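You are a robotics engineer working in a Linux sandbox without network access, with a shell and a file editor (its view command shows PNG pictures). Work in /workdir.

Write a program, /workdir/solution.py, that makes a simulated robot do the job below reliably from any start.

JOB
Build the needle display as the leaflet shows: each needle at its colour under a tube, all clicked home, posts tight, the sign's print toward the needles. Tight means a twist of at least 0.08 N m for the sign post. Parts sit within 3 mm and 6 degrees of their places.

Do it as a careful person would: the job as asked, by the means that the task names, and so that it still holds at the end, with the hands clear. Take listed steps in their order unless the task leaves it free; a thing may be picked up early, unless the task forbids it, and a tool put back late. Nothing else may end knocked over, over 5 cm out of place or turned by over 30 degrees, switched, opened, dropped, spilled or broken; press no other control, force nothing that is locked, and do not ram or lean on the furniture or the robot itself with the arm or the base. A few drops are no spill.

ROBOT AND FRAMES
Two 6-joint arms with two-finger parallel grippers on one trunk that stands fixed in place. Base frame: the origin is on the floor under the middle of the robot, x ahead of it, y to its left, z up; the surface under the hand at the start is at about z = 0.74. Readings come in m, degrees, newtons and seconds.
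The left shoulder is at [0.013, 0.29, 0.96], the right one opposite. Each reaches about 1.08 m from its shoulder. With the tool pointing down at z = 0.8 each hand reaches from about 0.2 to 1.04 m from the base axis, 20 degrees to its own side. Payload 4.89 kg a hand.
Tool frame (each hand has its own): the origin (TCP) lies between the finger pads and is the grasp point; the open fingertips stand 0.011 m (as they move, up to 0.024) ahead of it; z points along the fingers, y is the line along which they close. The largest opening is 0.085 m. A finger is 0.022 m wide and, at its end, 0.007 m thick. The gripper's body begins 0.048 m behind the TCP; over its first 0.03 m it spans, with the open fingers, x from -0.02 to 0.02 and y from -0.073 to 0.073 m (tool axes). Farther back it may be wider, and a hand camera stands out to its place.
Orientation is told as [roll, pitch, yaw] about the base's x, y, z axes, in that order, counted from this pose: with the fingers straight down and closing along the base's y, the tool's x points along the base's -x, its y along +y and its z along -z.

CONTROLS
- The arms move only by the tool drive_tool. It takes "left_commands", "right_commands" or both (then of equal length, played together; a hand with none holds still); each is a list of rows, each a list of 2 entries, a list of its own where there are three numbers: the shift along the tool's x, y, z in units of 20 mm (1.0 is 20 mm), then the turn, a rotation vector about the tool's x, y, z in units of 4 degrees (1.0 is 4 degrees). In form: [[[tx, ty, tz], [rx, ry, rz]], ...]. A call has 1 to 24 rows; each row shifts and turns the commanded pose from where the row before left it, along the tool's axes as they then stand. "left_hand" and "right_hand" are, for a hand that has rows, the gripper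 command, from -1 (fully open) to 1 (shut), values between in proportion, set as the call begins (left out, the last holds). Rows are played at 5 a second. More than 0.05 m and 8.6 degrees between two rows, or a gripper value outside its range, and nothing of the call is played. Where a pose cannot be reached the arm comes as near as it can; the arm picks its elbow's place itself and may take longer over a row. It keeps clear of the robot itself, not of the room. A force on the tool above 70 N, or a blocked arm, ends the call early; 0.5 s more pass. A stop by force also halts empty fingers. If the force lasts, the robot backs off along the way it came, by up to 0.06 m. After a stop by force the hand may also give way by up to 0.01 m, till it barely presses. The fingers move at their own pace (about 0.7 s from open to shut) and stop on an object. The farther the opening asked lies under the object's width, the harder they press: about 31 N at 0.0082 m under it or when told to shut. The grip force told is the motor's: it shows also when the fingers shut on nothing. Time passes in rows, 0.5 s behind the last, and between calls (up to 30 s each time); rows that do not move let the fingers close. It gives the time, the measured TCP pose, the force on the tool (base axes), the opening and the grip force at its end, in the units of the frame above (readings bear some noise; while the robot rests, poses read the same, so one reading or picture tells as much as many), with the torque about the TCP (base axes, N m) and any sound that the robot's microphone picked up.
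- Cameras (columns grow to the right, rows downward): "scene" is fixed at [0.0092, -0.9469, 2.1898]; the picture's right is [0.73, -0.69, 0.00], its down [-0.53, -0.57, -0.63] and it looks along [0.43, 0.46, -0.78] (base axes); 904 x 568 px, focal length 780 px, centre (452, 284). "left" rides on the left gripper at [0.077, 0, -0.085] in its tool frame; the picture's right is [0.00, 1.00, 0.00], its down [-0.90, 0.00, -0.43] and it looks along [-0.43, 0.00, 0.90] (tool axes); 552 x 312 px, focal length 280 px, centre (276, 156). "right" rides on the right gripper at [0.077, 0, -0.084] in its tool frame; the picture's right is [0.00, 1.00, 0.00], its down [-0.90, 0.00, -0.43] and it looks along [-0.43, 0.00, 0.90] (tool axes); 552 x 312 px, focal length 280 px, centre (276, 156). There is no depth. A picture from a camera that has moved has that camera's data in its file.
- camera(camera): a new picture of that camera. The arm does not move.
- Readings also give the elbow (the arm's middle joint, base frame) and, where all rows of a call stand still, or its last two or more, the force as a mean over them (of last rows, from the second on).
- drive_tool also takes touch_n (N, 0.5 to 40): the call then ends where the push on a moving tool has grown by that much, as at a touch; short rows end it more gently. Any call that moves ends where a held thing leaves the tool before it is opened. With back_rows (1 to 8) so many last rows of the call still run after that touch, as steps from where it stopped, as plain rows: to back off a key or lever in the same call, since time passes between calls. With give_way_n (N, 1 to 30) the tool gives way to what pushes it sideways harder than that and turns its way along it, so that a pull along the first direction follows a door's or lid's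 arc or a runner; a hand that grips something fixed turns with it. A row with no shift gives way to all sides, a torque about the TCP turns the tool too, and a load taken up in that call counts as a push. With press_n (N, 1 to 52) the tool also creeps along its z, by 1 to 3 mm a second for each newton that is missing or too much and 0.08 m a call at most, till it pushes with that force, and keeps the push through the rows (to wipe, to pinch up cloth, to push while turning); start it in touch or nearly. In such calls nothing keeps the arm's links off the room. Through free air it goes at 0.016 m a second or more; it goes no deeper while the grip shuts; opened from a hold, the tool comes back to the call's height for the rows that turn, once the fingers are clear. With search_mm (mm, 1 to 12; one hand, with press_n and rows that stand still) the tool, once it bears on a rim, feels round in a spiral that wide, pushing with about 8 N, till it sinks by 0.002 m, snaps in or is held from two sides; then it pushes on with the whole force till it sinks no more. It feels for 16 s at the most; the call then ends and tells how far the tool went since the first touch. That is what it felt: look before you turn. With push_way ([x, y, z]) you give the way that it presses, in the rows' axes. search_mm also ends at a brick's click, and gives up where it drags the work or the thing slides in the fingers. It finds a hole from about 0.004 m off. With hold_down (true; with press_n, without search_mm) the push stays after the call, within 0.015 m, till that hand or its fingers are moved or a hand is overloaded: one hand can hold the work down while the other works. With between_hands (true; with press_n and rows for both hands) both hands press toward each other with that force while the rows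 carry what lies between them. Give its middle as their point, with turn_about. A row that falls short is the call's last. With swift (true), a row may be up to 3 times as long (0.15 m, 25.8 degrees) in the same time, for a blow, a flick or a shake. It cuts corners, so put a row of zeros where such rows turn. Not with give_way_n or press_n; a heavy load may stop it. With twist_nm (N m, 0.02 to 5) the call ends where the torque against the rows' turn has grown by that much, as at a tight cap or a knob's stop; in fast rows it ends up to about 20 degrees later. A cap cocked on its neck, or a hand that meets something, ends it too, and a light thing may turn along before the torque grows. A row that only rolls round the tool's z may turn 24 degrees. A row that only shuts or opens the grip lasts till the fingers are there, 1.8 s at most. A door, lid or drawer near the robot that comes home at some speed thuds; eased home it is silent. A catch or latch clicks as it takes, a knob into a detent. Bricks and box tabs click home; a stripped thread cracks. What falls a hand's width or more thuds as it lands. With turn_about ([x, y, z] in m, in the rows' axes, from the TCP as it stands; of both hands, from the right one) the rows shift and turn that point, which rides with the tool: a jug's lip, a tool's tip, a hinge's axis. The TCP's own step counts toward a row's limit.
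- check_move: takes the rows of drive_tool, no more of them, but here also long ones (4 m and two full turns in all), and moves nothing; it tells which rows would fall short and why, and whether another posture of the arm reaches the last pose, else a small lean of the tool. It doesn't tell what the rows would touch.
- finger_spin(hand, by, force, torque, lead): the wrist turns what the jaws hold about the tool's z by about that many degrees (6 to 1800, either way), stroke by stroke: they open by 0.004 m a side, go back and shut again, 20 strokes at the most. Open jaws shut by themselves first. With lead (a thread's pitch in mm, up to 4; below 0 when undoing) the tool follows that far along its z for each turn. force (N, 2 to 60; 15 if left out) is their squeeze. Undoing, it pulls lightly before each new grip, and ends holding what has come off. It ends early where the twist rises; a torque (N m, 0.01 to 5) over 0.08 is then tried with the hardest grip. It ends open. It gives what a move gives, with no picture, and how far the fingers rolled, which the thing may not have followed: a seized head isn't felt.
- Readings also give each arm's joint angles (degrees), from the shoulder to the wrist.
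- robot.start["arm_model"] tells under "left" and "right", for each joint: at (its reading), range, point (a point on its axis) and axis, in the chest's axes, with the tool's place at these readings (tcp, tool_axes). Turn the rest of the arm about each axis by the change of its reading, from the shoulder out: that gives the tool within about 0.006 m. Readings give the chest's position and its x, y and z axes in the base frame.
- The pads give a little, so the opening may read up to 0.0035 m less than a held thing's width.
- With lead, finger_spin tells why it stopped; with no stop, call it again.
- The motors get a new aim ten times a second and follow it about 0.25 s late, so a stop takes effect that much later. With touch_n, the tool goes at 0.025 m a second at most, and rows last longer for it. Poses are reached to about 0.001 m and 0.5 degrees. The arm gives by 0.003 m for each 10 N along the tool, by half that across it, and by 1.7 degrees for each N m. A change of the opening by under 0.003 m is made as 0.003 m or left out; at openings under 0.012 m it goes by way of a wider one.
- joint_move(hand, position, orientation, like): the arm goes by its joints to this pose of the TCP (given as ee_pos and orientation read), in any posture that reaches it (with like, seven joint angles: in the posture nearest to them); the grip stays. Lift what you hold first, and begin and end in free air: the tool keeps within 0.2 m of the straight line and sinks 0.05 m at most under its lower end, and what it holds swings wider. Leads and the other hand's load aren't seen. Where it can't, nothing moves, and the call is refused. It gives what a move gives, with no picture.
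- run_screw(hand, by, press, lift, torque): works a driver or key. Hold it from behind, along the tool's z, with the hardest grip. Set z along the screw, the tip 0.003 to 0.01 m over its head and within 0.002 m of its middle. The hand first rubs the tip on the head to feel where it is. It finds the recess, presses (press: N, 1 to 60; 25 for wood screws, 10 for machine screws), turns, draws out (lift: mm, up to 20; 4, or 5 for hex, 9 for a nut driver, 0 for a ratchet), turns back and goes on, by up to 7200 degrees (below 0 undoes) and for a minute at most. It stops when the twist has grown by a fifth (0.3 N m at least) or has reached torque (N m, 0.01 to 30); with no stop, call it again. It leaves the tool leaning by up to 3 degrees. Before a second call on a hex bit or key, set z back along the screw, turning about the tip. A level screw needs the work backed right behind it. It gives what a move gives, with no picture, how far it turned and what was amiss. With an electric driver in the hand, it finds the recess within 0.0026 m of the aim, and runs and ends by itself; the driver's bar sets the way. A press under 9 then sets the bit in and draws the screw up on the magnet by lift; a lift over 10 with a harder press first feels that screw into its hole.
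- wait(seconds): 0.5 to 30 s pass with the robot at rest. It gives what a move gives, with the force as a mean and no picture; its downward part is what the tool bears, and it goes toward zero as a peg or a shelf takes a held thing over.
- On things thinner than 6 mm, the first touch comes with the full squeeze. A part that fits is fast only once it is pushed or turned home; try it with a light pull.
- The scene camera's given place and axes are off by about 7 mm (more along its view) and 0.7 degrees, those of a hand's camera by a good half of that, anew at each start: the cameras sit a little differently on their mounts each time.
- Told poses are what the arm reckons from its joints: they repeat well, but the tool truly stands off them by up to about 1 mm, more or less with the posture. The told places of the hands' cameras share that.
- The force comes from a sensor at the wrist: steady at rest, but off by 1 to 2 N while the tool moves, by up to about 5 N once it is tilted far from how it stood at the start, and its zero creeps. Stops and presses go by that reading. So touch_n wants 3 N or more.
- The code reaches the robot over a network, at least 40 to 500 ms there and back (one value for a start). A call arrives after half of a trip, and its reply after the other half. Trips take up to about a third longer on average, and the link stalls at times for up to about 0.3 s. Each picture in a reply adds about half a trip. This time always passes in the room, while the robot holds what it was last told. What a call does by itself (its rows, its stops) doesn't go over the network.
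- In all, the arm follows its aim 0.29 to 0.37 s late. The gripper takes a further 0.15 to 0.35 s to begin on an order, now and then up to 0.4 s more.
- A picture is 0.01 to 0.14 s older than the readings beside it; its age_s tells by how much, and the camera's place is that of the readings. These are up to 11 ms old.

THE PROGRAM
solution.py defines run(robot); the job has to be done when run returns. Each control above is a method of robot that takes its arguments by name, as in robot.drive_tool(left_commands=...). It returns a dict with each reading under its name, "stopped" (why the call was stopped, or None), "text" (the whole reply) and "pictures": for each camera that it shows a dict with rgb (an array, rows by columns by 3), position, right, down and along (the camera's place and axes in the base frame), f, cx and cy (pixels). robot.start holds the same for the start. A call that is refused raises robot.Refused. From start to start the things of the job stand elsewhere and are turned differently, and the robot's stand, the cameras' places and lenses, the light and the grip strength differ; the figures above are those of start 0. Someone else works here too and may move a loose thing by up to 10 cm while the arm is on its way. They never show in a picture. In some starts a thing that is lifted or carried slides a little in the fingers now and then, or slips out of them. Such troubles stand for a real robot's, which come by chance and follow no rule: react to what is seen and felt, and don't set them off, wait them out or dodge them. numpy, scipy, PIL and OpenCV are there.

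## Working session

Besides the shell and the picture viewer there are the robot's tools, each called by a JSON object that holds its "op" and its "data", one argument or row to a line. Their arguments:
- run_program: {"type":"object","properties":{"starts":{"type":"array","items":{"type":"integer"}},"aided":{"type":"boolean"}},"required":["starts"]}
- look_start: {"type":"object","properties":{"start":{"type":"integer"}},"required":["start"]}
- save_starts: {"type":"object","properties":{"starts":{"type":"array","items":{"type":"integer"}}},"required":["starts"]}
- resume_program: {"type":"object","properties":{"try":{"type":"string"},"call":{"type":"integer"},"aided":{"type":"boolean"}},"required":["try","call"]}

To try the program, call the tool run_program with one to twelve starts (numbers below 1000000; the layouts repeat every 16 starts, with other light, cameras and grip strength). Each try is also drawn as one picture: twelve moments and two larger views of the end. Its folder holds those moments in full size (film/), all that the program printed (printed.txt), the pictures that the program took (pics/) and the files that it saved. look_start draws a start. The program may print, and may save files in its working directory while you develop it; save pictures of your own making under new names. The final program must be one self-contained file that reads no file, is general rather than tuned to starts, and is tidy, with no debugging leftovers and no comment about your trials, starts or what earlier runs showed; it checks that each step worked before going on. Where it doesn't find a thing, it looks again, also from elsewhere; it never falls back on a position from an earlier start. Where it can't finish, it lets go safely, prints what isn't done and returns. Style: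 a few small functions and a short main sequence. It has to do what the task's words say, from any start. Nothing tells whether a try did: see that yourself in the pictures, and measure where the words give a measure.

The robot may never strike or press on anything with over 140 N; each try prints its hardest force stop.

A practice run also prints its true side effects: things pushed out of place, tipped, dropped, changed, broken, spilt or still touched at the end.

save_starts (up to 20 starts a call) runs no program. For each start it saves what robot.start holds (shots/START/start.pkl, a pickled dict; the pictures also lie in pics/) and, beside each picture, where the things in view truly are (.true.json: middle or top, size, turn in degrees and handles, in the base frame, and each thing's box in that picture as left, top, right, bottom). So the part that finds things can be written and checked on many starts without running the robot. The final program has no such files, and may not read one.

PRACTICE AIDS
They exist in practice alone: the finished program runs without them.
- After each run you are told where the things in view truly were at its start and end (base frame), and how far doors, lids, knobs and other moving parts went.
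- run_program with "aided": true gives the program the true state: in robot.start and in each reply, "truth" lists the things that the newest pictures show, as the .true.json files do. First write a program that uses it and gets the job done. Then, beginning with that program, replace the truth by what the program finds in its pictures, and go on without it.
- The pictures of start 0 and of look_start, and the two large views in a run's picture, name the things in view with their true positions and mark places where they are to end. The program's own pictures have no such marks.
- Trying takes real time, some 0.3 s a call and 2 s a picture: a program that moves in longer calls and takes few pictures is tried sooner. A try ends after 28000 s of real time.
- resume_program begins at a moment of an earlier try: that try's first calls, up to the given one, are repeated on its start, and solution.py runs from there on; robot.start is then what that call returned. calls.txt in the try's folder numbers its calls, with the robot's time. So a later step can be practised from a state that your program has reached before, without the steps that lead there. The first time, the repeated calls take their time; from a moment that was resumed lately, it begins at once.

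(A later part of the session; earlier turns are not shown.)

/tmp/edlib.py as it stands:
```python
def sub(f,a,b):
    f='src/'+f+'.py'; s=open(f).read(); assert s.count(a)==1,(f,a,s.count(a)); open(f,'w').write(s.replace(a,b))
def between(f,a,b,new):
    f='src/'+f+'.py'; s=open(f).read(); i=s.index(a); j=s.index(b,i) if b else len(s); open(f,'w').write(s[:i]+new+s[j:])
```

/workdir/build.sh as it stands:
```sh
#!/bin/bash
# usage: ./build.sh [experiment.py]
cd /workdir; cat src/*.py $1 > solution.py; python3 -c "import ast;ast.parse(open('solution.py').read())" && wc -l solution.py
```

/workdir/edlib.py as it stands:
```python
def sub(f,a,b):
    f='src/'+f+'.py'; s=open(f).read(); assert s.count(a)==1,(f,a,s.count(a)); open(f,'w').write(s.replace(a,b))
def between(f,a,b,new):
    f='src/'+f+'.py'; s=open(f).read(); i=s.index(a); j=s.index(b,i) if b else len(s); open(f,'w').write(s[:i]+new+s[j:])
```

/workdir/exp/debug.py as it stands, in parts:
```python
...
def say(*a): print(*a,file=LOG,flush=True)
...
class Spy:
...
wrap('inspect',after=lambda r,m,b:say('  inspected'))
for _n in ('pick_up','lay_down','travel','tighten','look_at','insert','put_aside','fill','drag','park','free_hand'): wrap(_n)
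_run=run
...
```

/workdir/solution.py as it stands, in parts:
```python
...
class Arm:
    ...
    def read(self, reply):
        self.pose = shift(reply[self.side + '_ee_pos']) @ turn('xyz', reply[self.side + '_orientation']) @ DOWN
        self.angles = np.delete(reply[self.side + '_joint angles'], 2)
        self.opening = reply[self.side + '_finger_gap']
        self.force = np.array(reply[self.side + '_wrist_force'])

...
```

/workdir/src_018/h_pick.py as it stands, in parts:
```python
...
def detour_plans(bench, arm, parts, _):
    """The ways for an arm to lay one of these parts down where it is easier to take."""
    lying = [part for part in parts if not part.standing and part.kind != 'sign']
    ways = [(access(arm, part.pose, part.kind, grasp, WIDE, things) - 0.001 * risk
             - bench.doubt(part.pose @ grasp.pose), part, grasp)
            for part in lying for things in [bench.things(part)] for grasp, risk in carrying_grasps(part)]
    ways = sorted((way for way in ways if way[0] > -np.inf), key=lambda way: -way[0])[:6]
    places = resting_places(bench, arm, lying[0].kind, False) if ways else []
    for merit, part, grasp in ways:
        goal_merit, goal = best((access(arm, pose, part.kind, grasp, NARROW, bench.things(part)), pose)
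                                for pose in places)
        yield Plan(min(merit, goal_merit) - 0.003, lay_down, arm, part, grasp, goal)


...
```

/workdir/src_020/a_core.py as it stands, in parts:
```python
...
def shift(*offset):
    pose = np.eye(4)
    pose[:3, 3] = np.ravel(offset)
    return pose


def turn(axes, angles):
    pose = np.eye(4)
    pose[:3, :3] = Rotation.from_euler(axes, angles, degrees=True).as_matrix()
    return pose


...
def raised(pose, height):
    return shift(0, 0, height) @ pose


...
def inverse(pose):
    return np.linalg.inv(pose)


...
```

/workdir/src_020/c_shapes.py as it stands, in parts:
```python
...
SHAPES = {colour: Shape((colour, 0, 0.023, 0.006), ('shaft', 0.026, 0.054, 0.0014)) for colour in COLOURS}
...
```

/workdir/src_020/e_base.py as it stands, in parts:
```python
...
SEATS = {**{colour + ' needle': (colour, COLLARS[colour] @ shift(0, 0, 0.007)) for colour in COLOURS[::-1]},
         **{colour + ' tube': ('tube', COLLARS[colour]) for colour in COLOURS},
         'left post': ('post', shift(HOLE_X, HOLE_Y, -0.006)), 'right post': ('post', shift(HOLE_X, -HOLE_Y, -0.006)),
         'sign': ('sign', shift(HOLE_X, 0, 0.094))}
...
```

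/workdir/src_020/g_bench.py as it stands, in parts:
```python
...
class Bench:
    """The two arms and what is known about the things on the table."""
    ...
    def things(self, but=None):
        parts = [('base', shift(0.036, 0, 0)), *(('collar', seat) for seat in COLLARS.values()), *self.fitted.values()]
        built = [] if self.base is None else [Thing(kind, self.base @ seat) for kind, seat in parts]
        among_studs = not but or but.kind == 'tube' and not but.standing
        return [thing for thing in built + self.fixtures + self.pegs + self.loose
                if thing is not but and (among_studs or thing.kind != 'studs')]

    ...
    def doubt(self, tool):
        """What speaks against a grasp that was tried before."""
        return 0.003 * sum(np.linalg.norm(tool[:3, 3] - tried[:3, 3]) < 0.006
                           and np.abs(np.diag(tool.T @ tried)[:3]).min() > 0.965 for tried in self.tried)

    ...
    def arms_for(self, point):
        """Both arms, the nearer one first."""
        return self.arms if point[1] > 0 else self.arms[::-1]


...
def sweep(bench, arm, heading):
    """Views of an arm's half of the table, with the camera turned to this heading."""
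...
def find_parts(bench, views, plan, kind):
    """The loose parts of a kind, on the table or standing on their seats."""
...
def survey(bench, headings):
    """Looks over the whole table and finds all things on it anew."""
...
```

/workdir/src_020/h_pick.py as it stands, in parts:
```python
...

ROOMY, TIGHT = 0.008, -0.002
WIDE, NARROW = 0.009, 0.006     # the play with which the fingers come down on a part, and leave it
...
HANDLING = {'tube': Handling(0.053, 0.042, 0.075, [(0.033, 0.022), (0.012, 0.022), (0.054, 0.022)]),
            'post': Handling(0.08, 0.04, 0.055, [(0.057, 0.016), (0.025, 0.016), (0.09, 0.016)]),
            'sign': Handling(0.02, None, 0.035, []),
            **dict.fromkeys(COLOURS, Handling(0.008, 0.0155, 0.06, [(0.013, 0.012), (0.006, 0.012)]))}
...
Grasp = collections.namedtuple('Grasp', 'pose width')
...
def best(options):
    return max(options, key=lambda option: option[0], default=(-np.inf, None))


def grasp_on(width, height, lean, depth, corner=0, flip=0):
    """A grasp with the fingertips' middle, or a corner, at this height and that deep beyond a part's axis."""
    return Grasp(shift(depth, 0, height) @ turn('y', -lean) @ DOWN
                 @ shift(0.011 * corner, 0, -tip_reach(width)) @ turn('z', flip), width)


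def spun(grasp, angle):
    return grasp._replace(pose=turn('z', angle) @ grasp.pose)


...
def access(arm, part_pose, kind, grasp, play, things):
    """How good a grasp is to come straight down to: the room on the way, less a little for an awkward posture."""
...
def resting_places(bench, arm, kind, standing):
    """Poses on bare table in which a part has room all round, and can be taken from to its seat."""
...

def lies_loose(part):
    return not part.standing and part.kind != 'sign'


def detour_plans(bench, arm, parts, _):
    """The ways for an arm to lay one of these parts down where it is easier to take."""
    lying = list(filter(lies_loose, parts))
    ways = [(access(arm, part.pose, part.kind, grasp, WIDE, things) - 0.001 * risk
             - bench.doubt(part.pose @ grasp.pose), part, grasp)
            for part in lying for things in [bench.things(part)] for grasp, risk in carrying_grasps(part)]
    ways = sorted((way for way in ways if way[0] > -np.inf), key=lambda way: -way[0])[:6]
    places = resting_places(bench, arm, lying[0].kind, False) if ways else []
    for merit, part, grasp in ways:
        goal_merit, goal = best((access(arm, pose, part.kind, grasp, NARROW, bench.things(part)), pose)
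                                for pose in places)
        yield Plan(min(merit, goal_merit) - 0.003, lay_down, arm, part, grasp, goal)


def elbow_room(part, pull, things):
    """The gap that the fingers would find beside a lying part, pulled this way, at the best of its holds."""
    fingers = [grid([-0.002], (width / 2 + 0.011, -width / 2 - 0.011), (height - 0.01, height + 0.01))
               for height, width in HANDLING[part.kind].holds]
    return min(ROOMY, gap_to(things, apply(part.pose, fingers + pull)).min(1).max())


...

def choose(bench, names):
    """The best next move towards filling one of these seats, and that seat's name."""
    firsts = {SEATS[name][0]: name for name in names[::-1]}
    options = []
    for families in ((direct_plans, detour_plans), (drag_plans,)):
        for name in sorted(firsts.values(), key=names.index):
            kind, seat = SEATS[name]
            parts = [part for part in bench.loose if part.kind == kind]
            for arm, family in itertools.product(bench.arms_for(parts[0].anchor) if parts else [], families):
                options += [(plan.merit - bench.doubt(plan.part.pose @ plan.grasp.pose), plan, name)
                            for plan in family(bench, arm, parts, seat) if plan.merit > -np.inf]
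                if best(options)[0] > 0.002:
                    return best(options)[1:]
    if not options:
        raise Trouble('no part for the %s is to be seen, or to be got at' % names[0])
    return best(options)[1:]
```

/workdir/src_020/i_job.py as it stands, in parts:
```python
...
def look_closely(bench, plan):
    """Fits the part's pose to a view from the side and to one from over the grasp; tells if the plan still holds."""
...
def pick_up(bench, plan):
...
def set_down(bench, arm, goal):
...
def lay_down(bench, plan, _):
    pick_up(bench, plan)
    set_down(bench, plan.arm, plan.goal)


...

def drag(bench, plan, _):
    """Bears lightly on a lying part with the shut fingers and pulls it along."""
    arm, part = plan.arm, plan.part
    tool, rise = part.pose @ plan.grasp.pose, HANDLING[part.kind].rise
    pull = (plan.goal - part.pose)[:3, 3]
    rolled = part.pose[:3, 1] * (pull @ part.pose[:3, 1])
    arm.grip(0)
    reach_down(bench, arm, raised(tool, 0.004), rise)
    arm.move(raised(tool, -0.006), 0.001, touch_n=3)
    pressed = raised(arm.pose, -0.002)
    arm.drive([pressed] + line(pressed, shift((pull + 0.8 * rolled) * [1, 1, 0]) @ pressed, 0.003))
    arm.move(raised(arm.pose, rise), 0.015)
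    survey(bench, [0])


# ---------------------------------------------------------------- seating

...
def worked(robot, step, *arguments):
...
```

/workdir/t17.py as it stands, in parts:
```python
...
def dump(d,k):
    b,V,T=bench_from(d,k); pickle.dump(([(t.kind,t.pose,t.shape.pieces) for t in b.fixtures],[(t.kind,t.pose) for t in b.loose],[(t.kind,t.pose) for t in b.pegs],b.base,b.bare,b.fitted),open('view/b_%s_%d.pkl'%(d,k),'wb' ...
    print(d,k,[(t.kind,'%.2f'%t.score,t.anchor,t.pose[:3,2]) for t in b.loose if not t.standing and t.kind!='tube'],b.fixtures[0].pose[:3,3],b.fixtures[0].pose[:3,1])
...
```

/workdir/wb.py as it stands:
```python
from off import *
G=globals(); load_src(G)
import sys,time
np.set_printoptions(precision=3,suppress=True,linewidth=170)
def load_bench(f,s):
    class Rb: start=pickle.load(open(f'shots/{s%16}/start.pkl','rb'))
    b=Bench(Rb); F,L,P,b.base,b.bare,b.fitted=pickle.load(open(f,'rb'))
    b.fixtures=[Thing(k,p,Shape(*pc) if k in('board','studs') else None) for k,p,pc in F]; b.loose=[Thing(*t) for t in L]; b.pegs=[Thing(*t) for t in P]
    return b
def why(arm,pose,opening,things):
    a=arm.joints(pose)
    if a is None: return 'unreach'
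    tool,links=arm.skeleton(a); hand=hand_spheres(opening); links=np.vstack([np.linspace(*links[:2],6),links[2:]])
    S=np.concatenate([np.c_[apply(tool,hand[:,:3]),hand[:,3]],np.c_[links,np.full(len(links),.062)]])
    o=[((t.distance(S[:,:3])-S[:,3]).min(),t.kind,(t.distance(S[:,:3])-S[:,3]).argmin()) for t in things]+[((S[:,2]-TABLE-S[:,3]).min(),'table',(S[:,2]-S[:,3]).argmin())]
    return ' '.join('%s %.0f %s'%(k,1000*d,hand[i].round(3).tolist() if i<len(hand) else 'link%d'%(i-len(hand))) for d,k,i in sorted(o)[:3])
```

```bash
cd /workdir && cut -c1-220 runs/021_start8/log.txt; ls runs/021_start8; cat lk.py
```

```text
   #1 r t1 ('grip', 0.0852) off [0.0,0.1,-0.1] 0.0deg F [0.1,-0.2,0.1] T [0.03,0.01,0.0] gap 85.3 
   #27 l t61 ('grip', 0.0852) off [0.1,0.0,0.0] 0.0deg F [-0.3,0.2,0.2] T [-0.02,-0.05,-0.01] gap 85.3 
#53 survey si54 tu62 tu60 tu56 tu56 tu56 tu52 tu51 po71 po70 or65 pu45 bl36 gr42 ye56 pi47 wh48 [865.6,-50.3]
#53 choose orange_needle left insert from [931.0,328.0,764.0] stand lean 35 w 12 merit 6.7
  close 0.42 moved [0.5,-0.0,0.0] 0.0deg err [-2,-1,0] tilt 0/0 
   #59 l t169 {'touch_n': 4} off [-0.5,-0.2,-0.1] 0.3deg F [-0.2,0.2,3.1] T [0.01,-0.01,0.0] gap 21.6 
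   #60 l t171 ('grip', 0) off [0.1,0.4,0.3] 0.1deg F [0.3,1.2,4.0] T [-0.02,0.01,0.02] gap 12.2 
   #68 l t192 {'touch_n': 3} off [0.3,0.1,13.4] 0.6deg F [-1.2,0.6,1.3] T [-0.06,-0.1,0.08] gap 12.2 row 14: TOUCH
   #69 l t194 ('grip', 0.0182) off [0.0,-0.1,0.1] 0.0deg F [-0.8,0.6,0.5] T [-0.05,-0.11,0.08] gap 18.4 
  close 0.35 moved [-2.0,-0.7,0.0] 2.6deg err [-1,-0,0] tilt 90/91 
   #76 l t213 ('grip', 0) off [0.0,0.1,0.1] 0.0deg F [0.5,0.4,-0.2] T [-0.06,0.08,-0.03] gap 0.0 
   #81 l t222 {'touch_n': 4} off [0.2,0.3,0.2] 0.3deg F [0.6,-0.1,0.4] T [0.02,0.08,0.01] gap 0.0 
   #82 l t224 {'touch_n': 3} off [-0.0,0.4,6.6] 0.5deg F [0.5,0.1,0.5] T [-0.02,0.06,0.0] gap 0.0 row 6: TOUCH
DRAG orange [0.0,0.0,20.0] 90 0 0 went [0.0,0.5,0.6] 1deg score 0.36 err [-1,-0,0] tilt 90/91
  close 0.31 moved [0.2,-1.6,0.0] 2.9deg err [-1,-1,0] tilt 90/91 
   #94 l t254 ('grip', 0) off [0.1,0.1,0.0] 0.5deg F [-0.1,0.1,0.4] T [-0.01,0.0,-0.01] gap 0.0 
   #99 l t262 {'touch_n': 4} off [0.8,-0.5,-0.5] 0.3deg F [0.0,0.1,0.0] T [-0.02,0.02,0.01] gap 0.0 
   #100 l t265 {'touch_n': 3} off [0.1,0.4,6.4] 0.3deg F [0.1,0.3,0.6] T [-0.03,0.04,0.0] gap 0.0 row 7: TOUCH
DRAG orange [0.0,0.0,-40.0] 70 0 0 went [0.0,2.3,-12.6] 4deg score 0.26 err [19,-0,-21] tilt 90/0
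  !! #111 look_closely a part is not where it was
trouble a part is not where it was
   #112 l t297 ('grip', 0.0161) off [0.0,0.1,0.0] 0.0deg F [0.4,0.5,-0.5] T [-0.08,0.05,0.0] gap 15.8 
   #114 r t301 ('grip', 0.0913) off [0.1,0.1,0.0] 0.0deg F [1.2,0.7,-0.7] T [-0.1,0.16,0.0] gap 85.3 
#115 choose left_post right insert from [948.0,-275.0,802.0] stand lean 35 w 16 merit 7.2
  close 0.66 moved [0.6,-0.1,0.0] 0.0deg err [1,0,-0] tilt 0/0 
   #123 r t329 {'touch_n': 4} off [-0.4,0.4,0.7] 0.4deg F [0.1,0.2,-0.6] T [0.0,-0.03,-0.04] gap 24.5 
   #124 r t331 ('grip', 0) off [-0.1,-0.1,-0.2] 0.1deg F [0.4,-0.3,-0.8] T [0.02,-0.01,0.0] gap 15.5 
   #132 r t352 {'touch_n': 3} off [-0.2,0.5,12.0] 0.5deg F [0.7,0.2,0.0] T [0.1,-0.1,-0.03] gap 15.5 row 13: TOUCH
   #133 r t354 ('grip', 0.0215) off [0.0,0.0,-0.1] 0.1deg F [-0.3,0.0,-1.0] T [0.09,-0.1,-0.03] gap 21.6 
no access (0, 0, 0.02) 90 0
  close 0.45 moved [-0.5,-1.7,0.0] 3.3deg err [3,-5,0] tilt 90/90 
   #139 r t371 ('grip', 0) off [0.0,0.2,-0.2] 0.0deg F [0.9,0.5,-0.4] T [-0.02,0.1,-0.01] gap 0.0 
   #143 r t378 {'touch_n': 4} off [0.1,-0.1,-0.3] 0.3deg F [0.6,0.1,-0.7] T [0.03,0.05,0.0] gap 0.0 
   #144 r t381 {'touch_n': 3} off [0.1,-0.3,7.3] 0.3deg F [0.6,0.6,-0.5] T [0.01,0.03,0.0] gap 0.0 row 7: TOUCH
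DRAG post [0.0,0.0,-40.0] 70 0 0 went [0.0,-7.2,72.1] 176deg score 0.47 err [10,4,0] tilt 90/90
no access (0, 0.01, 0) 90 0
no access (0, -0.005, 0.02) 90 90
  close 0.40 moved [98.6,53.0,0.0] 179.3deg err [3,-1,0] tilt 90/90 REPLAN
   #157 r t418 ('grip', 0) off [0.0,0.1,-0.1] 0.0deg F [0.7,0.6,-1.0] T [-0.03,0.06,-0.02] gap 0.0 
  !! #161 drag the arm does not get to its place
trouble the arm does not get to its place
   #162 l t426 ('grip', 0.0218) off [0.1,0.0,-0.1] 0.0deg F [0.4,0.0,0.1] T [-0.01,0.09,0.01] gap 22.0 
   #164 r t429 ('grip', 0.006) off [0.1,0.1,0.1] 0.0deg F [1.8,0.7,-0.8] T [-0.02,0.23,0.05] gap 6.1 
  close 0.54 moved [-2.3,3.3,0.0] 1.0deg err [2,0,0] tilt 90/90 
   #171 r t449 ('grip', 0) off [0.0,0.0,0.1] 0.1deg F [1.3,0.1,-0.6] T [-0.01,0.18,-0.02] gap 0.0 
   #173 r t454 {'touch_n': 4} off [-0.0,0.3,0.2] 0.4deg F [1.2,-0.4,-0.6] T [0.07,0.16,-0.01] gap 0.0 
   #174 r t456 {'touch_n': 3} off [0.1,0.4,9.4] 0.4deg F [1.7,-0.4,-0.4] T [0.05,0.23,-0.01] gap 0.0 row 4: TOUCH
DRAG tube [0.0,0.0,20.0] 90 0 0 went [-3.1,-1.1,12.2] 1deg score 0.52 err [2,-2,2] tilt 91/90
  close 0.55 moved [0.7,1.5,-3.1] 1.4deg err [2,-0,0] tilt 90/90 
   #186 r t485 ('grip', 0) off [0.0,0.0,0.0] 0.0deg F [1.0,-0.7,-1.3] T [0.04,0.1,-0.04] gap 0.0 
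   #191 r t495 {'touch_n': 4} off [-0.4,-0.4,0.1] 0.1deg F [0.9,-0.8,-0.7] T [0.09,0.11,-0.02] gap 0.0 
   #192 r t497 {'touch_n': 3} off [-0.4,0.1,8.5] 0.1deg F [0.6,-0.9,-0.1] T [0.05,0.07,-0.01] gap 0.0 row 5: TOUCH
DRAG tube [0.0,0.0,-40.0] 70 0 0 went [0.0,-0.4,-37.8] 1deg score 0.18 err [12,-15,0] tilt 90/90
  !! #203 look_closely a part is not where it was
calls.txt
film
film.png
log.txt
pics
printed.txt
shots.pkl
solution.py
"""lk.py dir:n:x,y,z ... -> the 3 nearest shots before call n, zoomed on a point"""
from wb import *
ims=[]
for a in sys.argv[1:]:
    d,n,p=a.split(':'); p=np.array(eval(p))/1000; S=[e for e in pickle.load(open('runs/'+d+'/shots.pkl','rb')) if e['n']<=int(n)][-20:]
    V=best_views([shot_view(G,e) for e in S],p,3); row=[]
    for v in V:
        u=v.pixels(p); h=.09*v.focal/np.linalg.norm(v.eye-p); k=250/h
        M=np.array([[k,0,250-k*u[0]],[0,k,170-k*u[1]]]); row.append(cv2.warpAffine(v.e['picture']['rgb'][...,::-1].copy(),M,(500,340),flags=cv2.INTER_CUBIC))
        cv2.putText(row[-1],'%s #%d %s'%(d,v.e['n'],v.e['side']),(4,14),0,.5,(0,255,255))
    ims+=row+[np.zeros((340,500,3),np.uint8)]*(3-len(row))
sheet('view/w.png',ims,3)
```

```bash
cd /workdir && python3 - <<'E'
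from edlib import *
between('h_pick','def elbow_room(','def choose(','')
between('h_pick','def lies_loose(','def detour_plans(','')
sub('h_pick',"    lying = list(filter(lies_loose, parts))\n","    lying = [part for part in parts if not part.standing and part.kind != 'sign']\n")
between('h_pick',"    for families in ((direct_plans","    if not options:","""    for name in sorted(firsts.values(), key=names.index):
        kind, seat = SEATS[name]
        parts = [part for part in bench.loose if part.kind == kind]
        for arm in bench.arms_for(parts[0].anchor) if parts else []:
            for family in (direct_plans, detour_plans):
                options += [(plan.merit - bench.doubt(plan.part.pose @ plan.grasp.pose), plan, name)
                            for plan in family(bench, arm, parts, seat) if plan.merit > -np.inf]
                if best(options)[0] > 0.002:
                    return best(options)[1:]
""")
sub('h_pick',"ROOMY, TIGHT = 0.008, -0.002","ROOMY, TIGHT = 0.008, -0.005")
between('i_job','def drag(','# ---------------------------------------------------------------- seating','')
E
sed -i "s/'fill','drag','park'/'fill','park'/" exp/debug.py
cat > exp/e12.py <<'E'

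# practice only: tries unusual carrying grasps on a needle and a post
def lay(bench,name):
    plan,name=choose(bench,[name]); part=plan.part; arm=plan.arm
    grasp=spun(grasp_on(2*part.shape.radius,HANDLING[part.kind].standing,45,.003),0)
    merit,angle=best((access(arm,part.pose,part.kind,spun(grasp,a),WIDE,bench.things(part)),a) for a in part.spins)
    plan=plan._replace(grasp=spun(grasp,angle),merit=merit); look_closely(bench,plan); pick_up(bench,plan)
    g=Grasp(inverse(arm.held.pose),arm.opening)
    for pose,a in itertools.product(resting_places(bench,arm,part.kind,False),part.spins):
        if access(arm,raised(pose,.008),part.kind,spun(g,a),NARROW,bench.things())>.002:
            set_down(bench,arm,pose@turn('z',a)); return arm
def run(robot):
    global carrying_grasps
    bench=Bench(Spy(robot)); survey(bench,[0]); arm=lay(bench,'orange needle')
    L=SHAPES['orange'].length; ends=grasp_on(L,L/2,90,.0035)
    tests=[('ends%.1f'%s,[Grasp(ends.pose@turn('z',f)@shift(.011*s*np.sign(f),0,0),L) for f in (90,-90)]) for s in (0,.6,-.6)]
    tests+=[('h%.0f l%d c%.2f d%.1f r%d'%(1000*h,l,c,1000*d,r),[spun(grasp_on(.012,h,l,d,c,f),r) for f in (0,180)]) for h,l,c,d,r in ((.013,90,0,.0016,35),(.013,90,0,.0016,-10),(.006,90,1.15,.003,0),(.013,90,-1.15,.003,0),(.013,45,1,.003,0),(.013,90,0,.0035,20))]
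    for name,gs in tests:
        carrying_grasps=lambda part:[(g,0) for g in gs]; bench.tried=[]
        try:
            parts=[p for p in bench.loose if p.kind=='orange']
            for _ in range(2):
                plan=max(detour_plans(bench,arm,parts,None),key=lambda p:p.merit)
                if look_closely(bench,plan): break
            lay_down(bench,plan,None); say('TEST',name,'ok')
        except (Trouble,ValueError) as e:
            say('TEST',name,'FAILED',e); worked(robot,free_hand,bench,arm)
            V=sweep(bench,arm,0); bench.loose=[p for p in bench.loose if p.kind!='orange']; bench.loose+=find_parts(bench,V,None,'orange')
    pickle.dump(SHOTS,open('shots.pkl','wb'))
E
./build.sh "exp/debug.py exp/e12.py"
```

```text
1512 solution.py
```

{"op": "run_program", "data": {
  "starts": [8,3],
  "aided": true
}}

```text
start 8: the program ran to its end; ended at 709 s after 300 calls; force stops 0; side effects: none; picture: runs/022_start8/film.png
truly, at the start (base frame, m): header sign middle [0.735, -0.01, 0.757], turned 92.0 degrees; white sample needle middle [0.935, 0.283, 0.779], turned -87.0 degrees; pink sample needle middle [0.88, 0.258, 0.779], turned -87.0 degrees; yellow sample needle middle [0.937, 0.238, 0.779], turned -87.0 degrees; green sample needle middle [0.876, 0.348, 0.779], turned -87.0 degrees; blue sample needle middle [0.882, 0.213, 0.779], turned -87.0 degrees; purple sample needle middle [0.878, 0.303, 0.779], turned -87.0 degrees; orange sample needle middle [0.933, 0.328, 0.779], turned -87.0 degrees; cover tube middle [0.737, -0.248, 0.752], turned -49.0 degrees; cover tube middle [0.691, -0.328, 0.752], turned -72.0 degrees; cover tube middle [0.701, -0.447, 0.752], turned 26.0 degrees; cover tube middle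 [0.746, -0.521, 0.752], turned -58.0 degrees; cover tube middle [0.83, -0.302, 0.764], turned -42.0 degrees; cover tube middle [0.856, -0.367, 0.789], turned -87.0 degrees; cover tube middle [0.87, -0.492, 0.752], turned -105.0 degrees; sign post middle [0.947, -0.275, 0.805], turned -68.0 degrees
truly, at the end (base frame, m): header sign middle [0.735, -0.01, 0.757], turned 92.0 degrees; white sample needle middle [0.934, 0.283, 0.779], turned -87.0 degrees; pink sample needle middle [0.879, 0.258, 0.779], turned -87.0 degrees; yellow sample needle middle [0.936, 0.238, 0.779], turned -87.0 degrees; blue sample needle middle [0.881, 0.213, 0.779], turned -87.0 degrees; purple sample needle middle [0.877, 0.303, 0.779], turned -87.0 degrees; orange sample needle middle [0.749, 0.319, 0.746], turned 121.0 degrees; cover tube middle [0.737, -0.248, 0.752], turned -49.0 degrees; cover tube middle [0.691, -0.328, 0.752], turned -72.0 degrees; cover tube middle [0.701, -0.447, 0.752], turned 26.0 degrees; cover tube middle [0.746, -0.521, 0.752], turned -58.0 degrees; cover tube middle [0.83, -0.302, 0.764], turned -42.0 degrees; cover tube middle [0.856, -0.367, 0.789], turned -87.0 degrees; cover tube middle [0.87, -0.492, 0.752], turned -105.0 degrees; sign post middle [0.947, -0.275, 0.805], turned -68.0 degrees; sign post middle [0.97, -0.33, 0.805], turned -68.0 degrees

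start 3: the program ran to its end; ended at 498 s after 245 calls; force stops 0; side effects: none; picture: runs/022_start3/film.png
truly, at the start (base frame, m): header sign middle [0.707, -0.057, 0.757], turned -110.0 degrees; white sample needle middle [0.86, 0.27, 0.779], turned -89.0 degrees; pink sample needle middle [0.805, 0.247, 0.779], turned -89.0 degrees; yellow sample needle middle [0.861, 0.225, 0.779], turned -89.0 degrees; green sample needle middle [0.803, 0.337, 0.779], turned -89.0 degrees; blue sample needle middle [0.806, 0.202, 0.779], turned -89.0 degrees; purple sample needle middle [0.804, 0.292, 0.779], turned -89.0 degrees; orange sample needle middle [0.859, 0.315, 0.779], turned -89.0 degrees; cover tube middle [0.63, -0.262, 0.752], turned 112.0 degrees; cover tube middle [0.643, -0.327, 0.752], turned 147.0 degrees; cover tube middle [0.658, -0.391, 0.761], turned 109.0 degrees; cover tube middle [0.717, -0.545, 0.752], turned -136.0 degrees; cover tube middle [0.733, -0.33, 0.764], turned -18.0 degrees; cover tube middle [0.829, -0.406, 0.752], turned 137.0 degrees; cover tube middle [0.763, -0.479, 0.752], turned -86.0 degrees; sign post middle [1.041, -0.214, 0.805], turned -107.0 degrees
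truly, at the end (base frame, m): header sign middle [0.707, -0.057, 0.757], turned -110.0 degrees; white sample needle middle [0.859, 0.27, 0.779], turned -88.0 degrees; pink sample needle middle [0.804, 0.246, 0.779], turned -88.0 degrees; yellow sample needle middle [0.861, 0.225, 0.779], turned -88.0 degrees; green sample needle middle [0.801, 0.336, 0.779], turned -88.0 degrees; blue sample needle middle [0.805, 0.201, 0.779], turned -88.0 degrees; purple sample needle middle [0.802, 0.291, 0.779], turned -88.0 degrees; orange sample needle middle [0.709, 0.2, 0.746], turned 154.0 degrees; cover tube middle [0.63, -0.262, 0.752], turned 112.0 degrees; cover tube middle [0.643, -0.327, 0.752], turned 147.0 degrees; cover tube middle [0.658, -0.391, 0.761], turned 109.0 degrees; cover tube middle [0.717, -0.545, 0.752], turned -136.0 degrees; cover tube middle [0.733, -0.33, 0.764], turned -18.0 degrees; cover tube middle [0.829, -0.406, 0.752], turned 137.0 degrees; cover tube middle [0.763, -0.479, 0.752], turned -86.0 degrees; sign post middle [1.041, -0.214, 0.805], turned -107.0 degrees
```

```bash
cd /workdir && for s in 8 3; do grep -v "0.0852\|!! #.* \(lay_down\)" runs/022_start$s/log.txt | sed 's/ F \[.*gap/ gap/' | cut -c1-150 | tail -n +8; echo; done
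```

```text
TEST ends0.0 FAILED max() iterable argument is empty
   #71 l t199 ('grip', 0.0247) off [-0.1,0.0,0.0] 0.1deg gap 24.8 
  close 0.41 moved [-0.1,-0.9,0.0] 0.6deg err [-1,-1,0] tilt 90/91 
   #100 l t264 {'touch_n': 4} off [-0.4,0.3,-0.2] 0.2deg gap 63.4 
   #101 l t267 ('grip', 0) off [-0.1,-0.1,0.1] 0.1deg gap 54.0 
   #103 l t270 ('grip', 0) off [-0.1,0.0,-0.2] 0.1deg gap 0.0 
  !! #103 pick_up a part slipped out of the fingers
TEST ends0.6 FAILED a part slipped out of the fingers
   #104 l t272 ('grip', 0.006) off [0.0,0.0,0.0] 0.0deg gap 6.1 
  close 0.46 moved [3.3,-1.0,0.0] 1.6deg err [2,-1,0] tilt 90/91 
   #133 l t337 {'touch_n': 4} off [0.3,-0.3,0.2] 0.1deg gap 63.4 
   #134 l t340 ('grip', 0) off [0.8,0.2,8.0] 0.7deg gap 25.2 
  !! #134 pick_up the fingers did not get hold of a part
TEST ends-0.6 FAILED the fingers did not get hold of a part
   #135 l t343 ('grip', 0.0312) off [-0.3,-0.3,0.9] 0.1deg gap 31.3 
TEST h13 l90 c0.00 d1.6 r35 FAILED max() iterable argument is empty
   #156 l t387 ('grip', 0.0913) off [-0.1,-0.1,0.1] 0.1deg gap 85.3 
  close 0.61 moved [2.6,0.0,0.0] 0.7deg err [-1,-1,0] tilt 90/91 
   #185 l t453 {'touch_n': 4} off [0.3,-0.1,0.1] 0.4deg gap 21.2 
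   #186 l t455 ('grip', 0) off [0.0,0.0,-0.3] 0.5deg gap 12.2 
   #193 l t469 {'touch_n': 3} off [0.5,0.6,7.3] 0.2deg gap 12.2 row 14: TOUCH
   #194 l t471 ('grip', 0.0182) off [0.0,0.0,0.0] 0.0deg gap 18.4 
TEST h13 l90 c0.00 d1.6 r-10 ok
  close 0.39 moved [0.2,0.9,0.0] 0.4deg err [-1,-0,0] tilt 90/91 
   #204 l t499 {'touch_n': 4} off [0.4,-0.0,0.2] 0.3deg gap 21.2 
   #205 l t500 ('grip', 0) off [0.0,-0.1,-0.1] 0.0deg gap 11.9 
   #212 l t514 {'touch_n': 3} off [0.3,0.7,7.4] 0.3deg gap 11.9 row 14: TOUCH
   #213 l t516 ('grip', 0.0179) off [-0.1,-0.1,0.0] 0.0deg gap 18.0 
TEST h6 l90 c1.15 d3.0 r0 ok
  close 0.38 moved [0.3,-0.2,0.0] 1.1deg err [-1,-1,0] tilt 90/91 
   #223 l t542 {'touch_n': 4} off [0.3,0.3,0.4] 0.4deg gap 20.9 
   #224 l t544 ('grip', 0) off [0.0,0.1,0.0] 0.6deg gap 11.9 
   #231 l t558 ('grip', 0) off [-0.1,-0.1,-0.1] 0.1deg gap 0.0 
   #231 l t558 {'touch_n': 3} off [-0.6,0.2,46.2] 0.4deg gap 0.0 
TEST h13 l90 c-1.15 d3.0 r0 FAILED a part slipped out of the fingers
   #232 l t559 ('grip', 0.006) off [0.0,0.0,0.0] 0.0deg gap 6.1 
  close 0.35 moved [1.0,-1.0,0.0] 0.9deg err [1,-2,0] tilt 90/91 
   #260 l t623 {'touch_n': 4} off [0.1,-0.4,-0.0] 0.3deg gap 20.9 
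   #261 l t625 ('grip', 0) off [-0.1,0.1,-0.1] 0.0deg gap 12.2 
   #268 l t640 {'touch_n': 3} off [0.1,-0.8,7.5] 0.1deg gap 12.2 row 14: TOUCH
   #269 l t642 ('grip', 0.0182) off [-0.1,0.0,0.0] 0.1deg gap 18.4 
TEST h13 l45 c1.00 d3.0 r0 ok
  close 0.43 moved [-1.3,-1.6,0.0] 4.2deg err [-1,1,0] tilt 90/91 
   #279 l t669 {'touch_n': 4} off [-0.2,-0.4,3.3] 0.5deg gap 21.2 row 13: TOUCH
  !! #279 pick_up the fingers met something on their way down
TEST h13 l90 c0.00 d3.5 r20 FAILED the fingers met something on their way down
   #280 l t671 ('grip', 0.027200000000000002) off [0.5,0.7,0.3] 0.1deg gap 27.4 

TEST ends0.0 FAILED max() iterable argument is empty
   #74 l t169 ('grip', 0.0247) off [0.1,-0.1,-0.4] 0.1deg gap 24.8 
  close 0.45 moved [0.2,0.6,0.0] 0.3deg err [0,1,0] tilt 90/91 
   #103 l t218 {'touch_n': 4} off [0.4,0.0,0.6] 0.3deg gap 63.3 
   #104 l t220 ('grip', 0) off [-0.1,-0.2,0.1] 0.0deg gap 53.5 
   #108 l t228 {'touch_n': 3} off [1.1,-0.2,7.8] 0.2deg gap 53.5 row 14: TOUCH
   #109 l t230 ('grip', 0.0595) off [-0.1,0.0,0.0] 0.1deg gap 59.2 
TEST ends0.6 ok
  close 0.47 moved [0.8,0.7,0.0] 0.8deg err [0,1,0] tilt 90/91 
   #116 l t242 {'touch_n': 4} off [-0.1,-0.0,-0.4] 0.3deg gap 63.3 
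   #117 l t244 ('grip', 0) off [0.0,0.0,0.0] 0.0deg gap 53.2 
   #124 l t255 {'touch_n': 3} off [-0.1,-0.8,8.2] 0.2deg gap 53.2 row 14: TOUCH
   #125 l t256 ('grip', 0.059199999999999996) off [0.0,0.1,0.0] 0.6deg gap 59.5 
TEST ends-0.6 ok
TEST h13 l90 c0.00 d1.6 r35 FAILED max() iterable argument is empty
   #127 l t259 ('grip', 0.0655) off [0.0,0.0,0.0] 0.0deg gap 65.5 
  close 0.49 moved [0.0,-0.4,0.0] 3.1deg err [1,-0,0] tilt 90/91 
   #154 l t309 {'touch_n': 4} off [-0.4,0.2,0.4] 0.3deg gap 20.5 
   #155 l t310 ('grip', 0) off [0.1,0.0,0.0] 0.0deg gap 12.5 
   #161 l t326 {'touch_n': 3} off [0.7,0.3,7.6] 0.4deg gap 12.5 row 14: TOUCH
   #162 l t328 ('grip', 0.018500000000000003) off [-0.4,-0.2,0.1] 0.0deg gap 18.5 
TEST h13 l90 c0.00 d1.6 r-10 ok
  close 0.51 moved [1.0,0.7,0.0] 0.9deg err [1,1,0] tilt 90/91 
   #172 l t351 {'touch_n': 4} off [0.5,0.7,0.2] 0.1deg gap 21.3 
   #173 l t352 ('grip', 0) off [0.0,0.0,-0.1] 0.0deg gap 12.0 
   #180 l t364 {'touch_n': 3} off [0.2,0.1,7.8] 0.2deg gap 12.0 row 14: TOUCH
   #181 l t365 ('grip', 0.018000000000000002) off [0.0,-0.1,0.0] 0.1deg gap 18.0 
TEST h6 l90 c1.15 d3.0 r0 ok
  close 0.44 moved [0.4,-0.6,0.0] 3.7deg err [2,1,0] tilt 90/91 
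   #191 l t388 {'touch_n': 4} off [0.1,-0.7,0.3] 0.3deg gap 20.8 
   #192 l t390 ('grip', 0) off [0.0,0.0,0.1] 0.0deg gap 12.5 
   #196 l t398 {'touch_n': 3} off [0.3,0.1,8.1] 0.6deg gap 12.5 row 14: TOUCH
   #197 l t399 ('grip', 0.018500000000000003) off [0.0,0.0,0.0] 0.0deg gap 18.5 
TEST h13 l90 c-1.15 d3.0 r0 ok
  close 0.32 moved [0.2,-1.2,0.0] 8.2deg err [-2,2,0] tilt 90/91 
   #207 l t422 {'touch_n': 4} off [-0.0,0.2,-0.3] 0.4deg gap 21.5 
   #208 l t424 ('grip', 0) off [-0.1,-0.1,-0.3] 0.5deg gap 12.5 
   #216 l t444 {'touch_n': 3} off [-0.9,0.9,7.6] 0.1deg gap 12.5 row 14: TOUCH
   #217 l t446 ('grip', 0.018500000000000003) off [-0.1,0.0,0.1] 0.0deg gap 18.5 
TEST h13 l45 c1.00 d3.0 r0 ok
  close 0.37 moved [1.3,-0.0,0.0] 4.2deg err [1,1,0] tilt 90/91 
   #224 l t467 {'touch_n': 4} off [0.8,-0.2,3.3] 0.3deg gap 21.3 row 13: TOUCH
  !! #224 pick_up the fingers met something on their way down
TEST h13 l90 c0.00 d3.5 r20 FAILED the fingers met something on their way down
   #225 l t468 ('grip', 0.027299999999999998) off [-0.1,0.1,0.5] 0.1deg gap 27.2 
```

```bash
cd /workdir && python3 - <<'E'
from edlib import *
sub('h_pick',"ROOMY, TIGHT = 0.008, -0.005","ROOMY, TIGHT = 0.008, -0.002")
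E
./build.sh && awk 'length>120{print FILENAME":"FNR": "length}' src/*.py; python3 -m pyflakes solution.py 2>&1 | head; python3 - <<'E'
import ast,re,collections
s=open('/workdir/solution.py').read(); t=ast.parse(s)
names=[n.name for n in ast.walk(t) if isinstance(n,(ast.FunctionDef,ast.ClassDef))]
for n in t.body:
    if isinstance(n,ast.Assign):
        names+=[x.id for tt in n.targets for x in ast.walk(tt) if isinstance(x,ast.Name)]
for n in sorted(set(names)):
    c=len(re.findall(r'\b'+n+r'\b',s))
    if c<2: print('unused',n)
fs=[(n.end_lineno-n.lineno+1,n.name) for n in ast.walk(t) if isinstance(n,ast.FunctionDef)]
print(len(fs),sorted(fs)[-12:])
E
grep -n '#' solution.py | grep -v '# -----' | cut -c1-150
```

```text
1420 solution.py
python3.13: No module named pyflakes
138 [(16, 'find_parts'), (16, 'find_rods'), (16, 'rim'), (16, 'survey'), (17, 'insert'), (17, 'label_middle'), (18, '__init__'), (18, 'calibrate'), (18, 'drive'), (21, 'spots'), (22, 'label_candidates'), (24, 'tighten')]
12:# Lengths are in metres, angles in degrees, forces in newtons.
15:DOWN = np.diag([-1.0, 1.0, -1.0, 1.0])      # the tool's pose with the fingers straight down
93:SHOULDER = np.array([0.06, -0.42, 0.96])    # of the right arm; the left arm is its mirror image
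98:YIELD = 0.0006                              # how far the tool gives to a newton
115:        self.held = None            # the part in the fingers, with its pose in the tool's frame
116:        self.source = None          # the pose in which that part was found
117:        self.clicked = False        # whether the last thing heard was a part clicking home
321:# A tint is (red - green, blue - green, lightness) in logarithms, counted from the table's grey.
325:SHEEN = (0.01, 0.06, -0.01)     # of a lying post, with the lightness counted at 7 in 100
485:# The base's frame lies on its top, in the middle of the row of labels; x points to the collars.
495:# The kind and the pose on the base of each part, in the order in which they go on.
802:PARK = shift(0.42, -0.62, 1.05) @ DOWN      # of the right arm
812:        self.bare = None            # the places where the table is seen to be bare
814:        self.tried = []             # the tool poses of the grasps so far
815:        self.fitted, self.tight = {}, set()     # the seats that are filled, and the posts that are screwed in
978:WIDE, NARROW = 0.009, 0.006     # the play with which the fingers come down on a part, and leave it
981:# How a part is handled: the height of the fingertips on it when it stands and when it lies, the height
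982:# from which the hand comes straight down, and the heights and widths at which it can be held just to shift it.
989:# A grasp is the tool's pose in the part's frame; the goal is where the action is to leave the part.
1362:SURVEY_HEADINGS = [[0], [0], [0, -150], [35], [-35, 150], [0], [20, -150]]      # by the setbacks in a row
```

```bash
cd /workdir && ./build.sh exp/debug.py
```

```text
1483 solution.py
```

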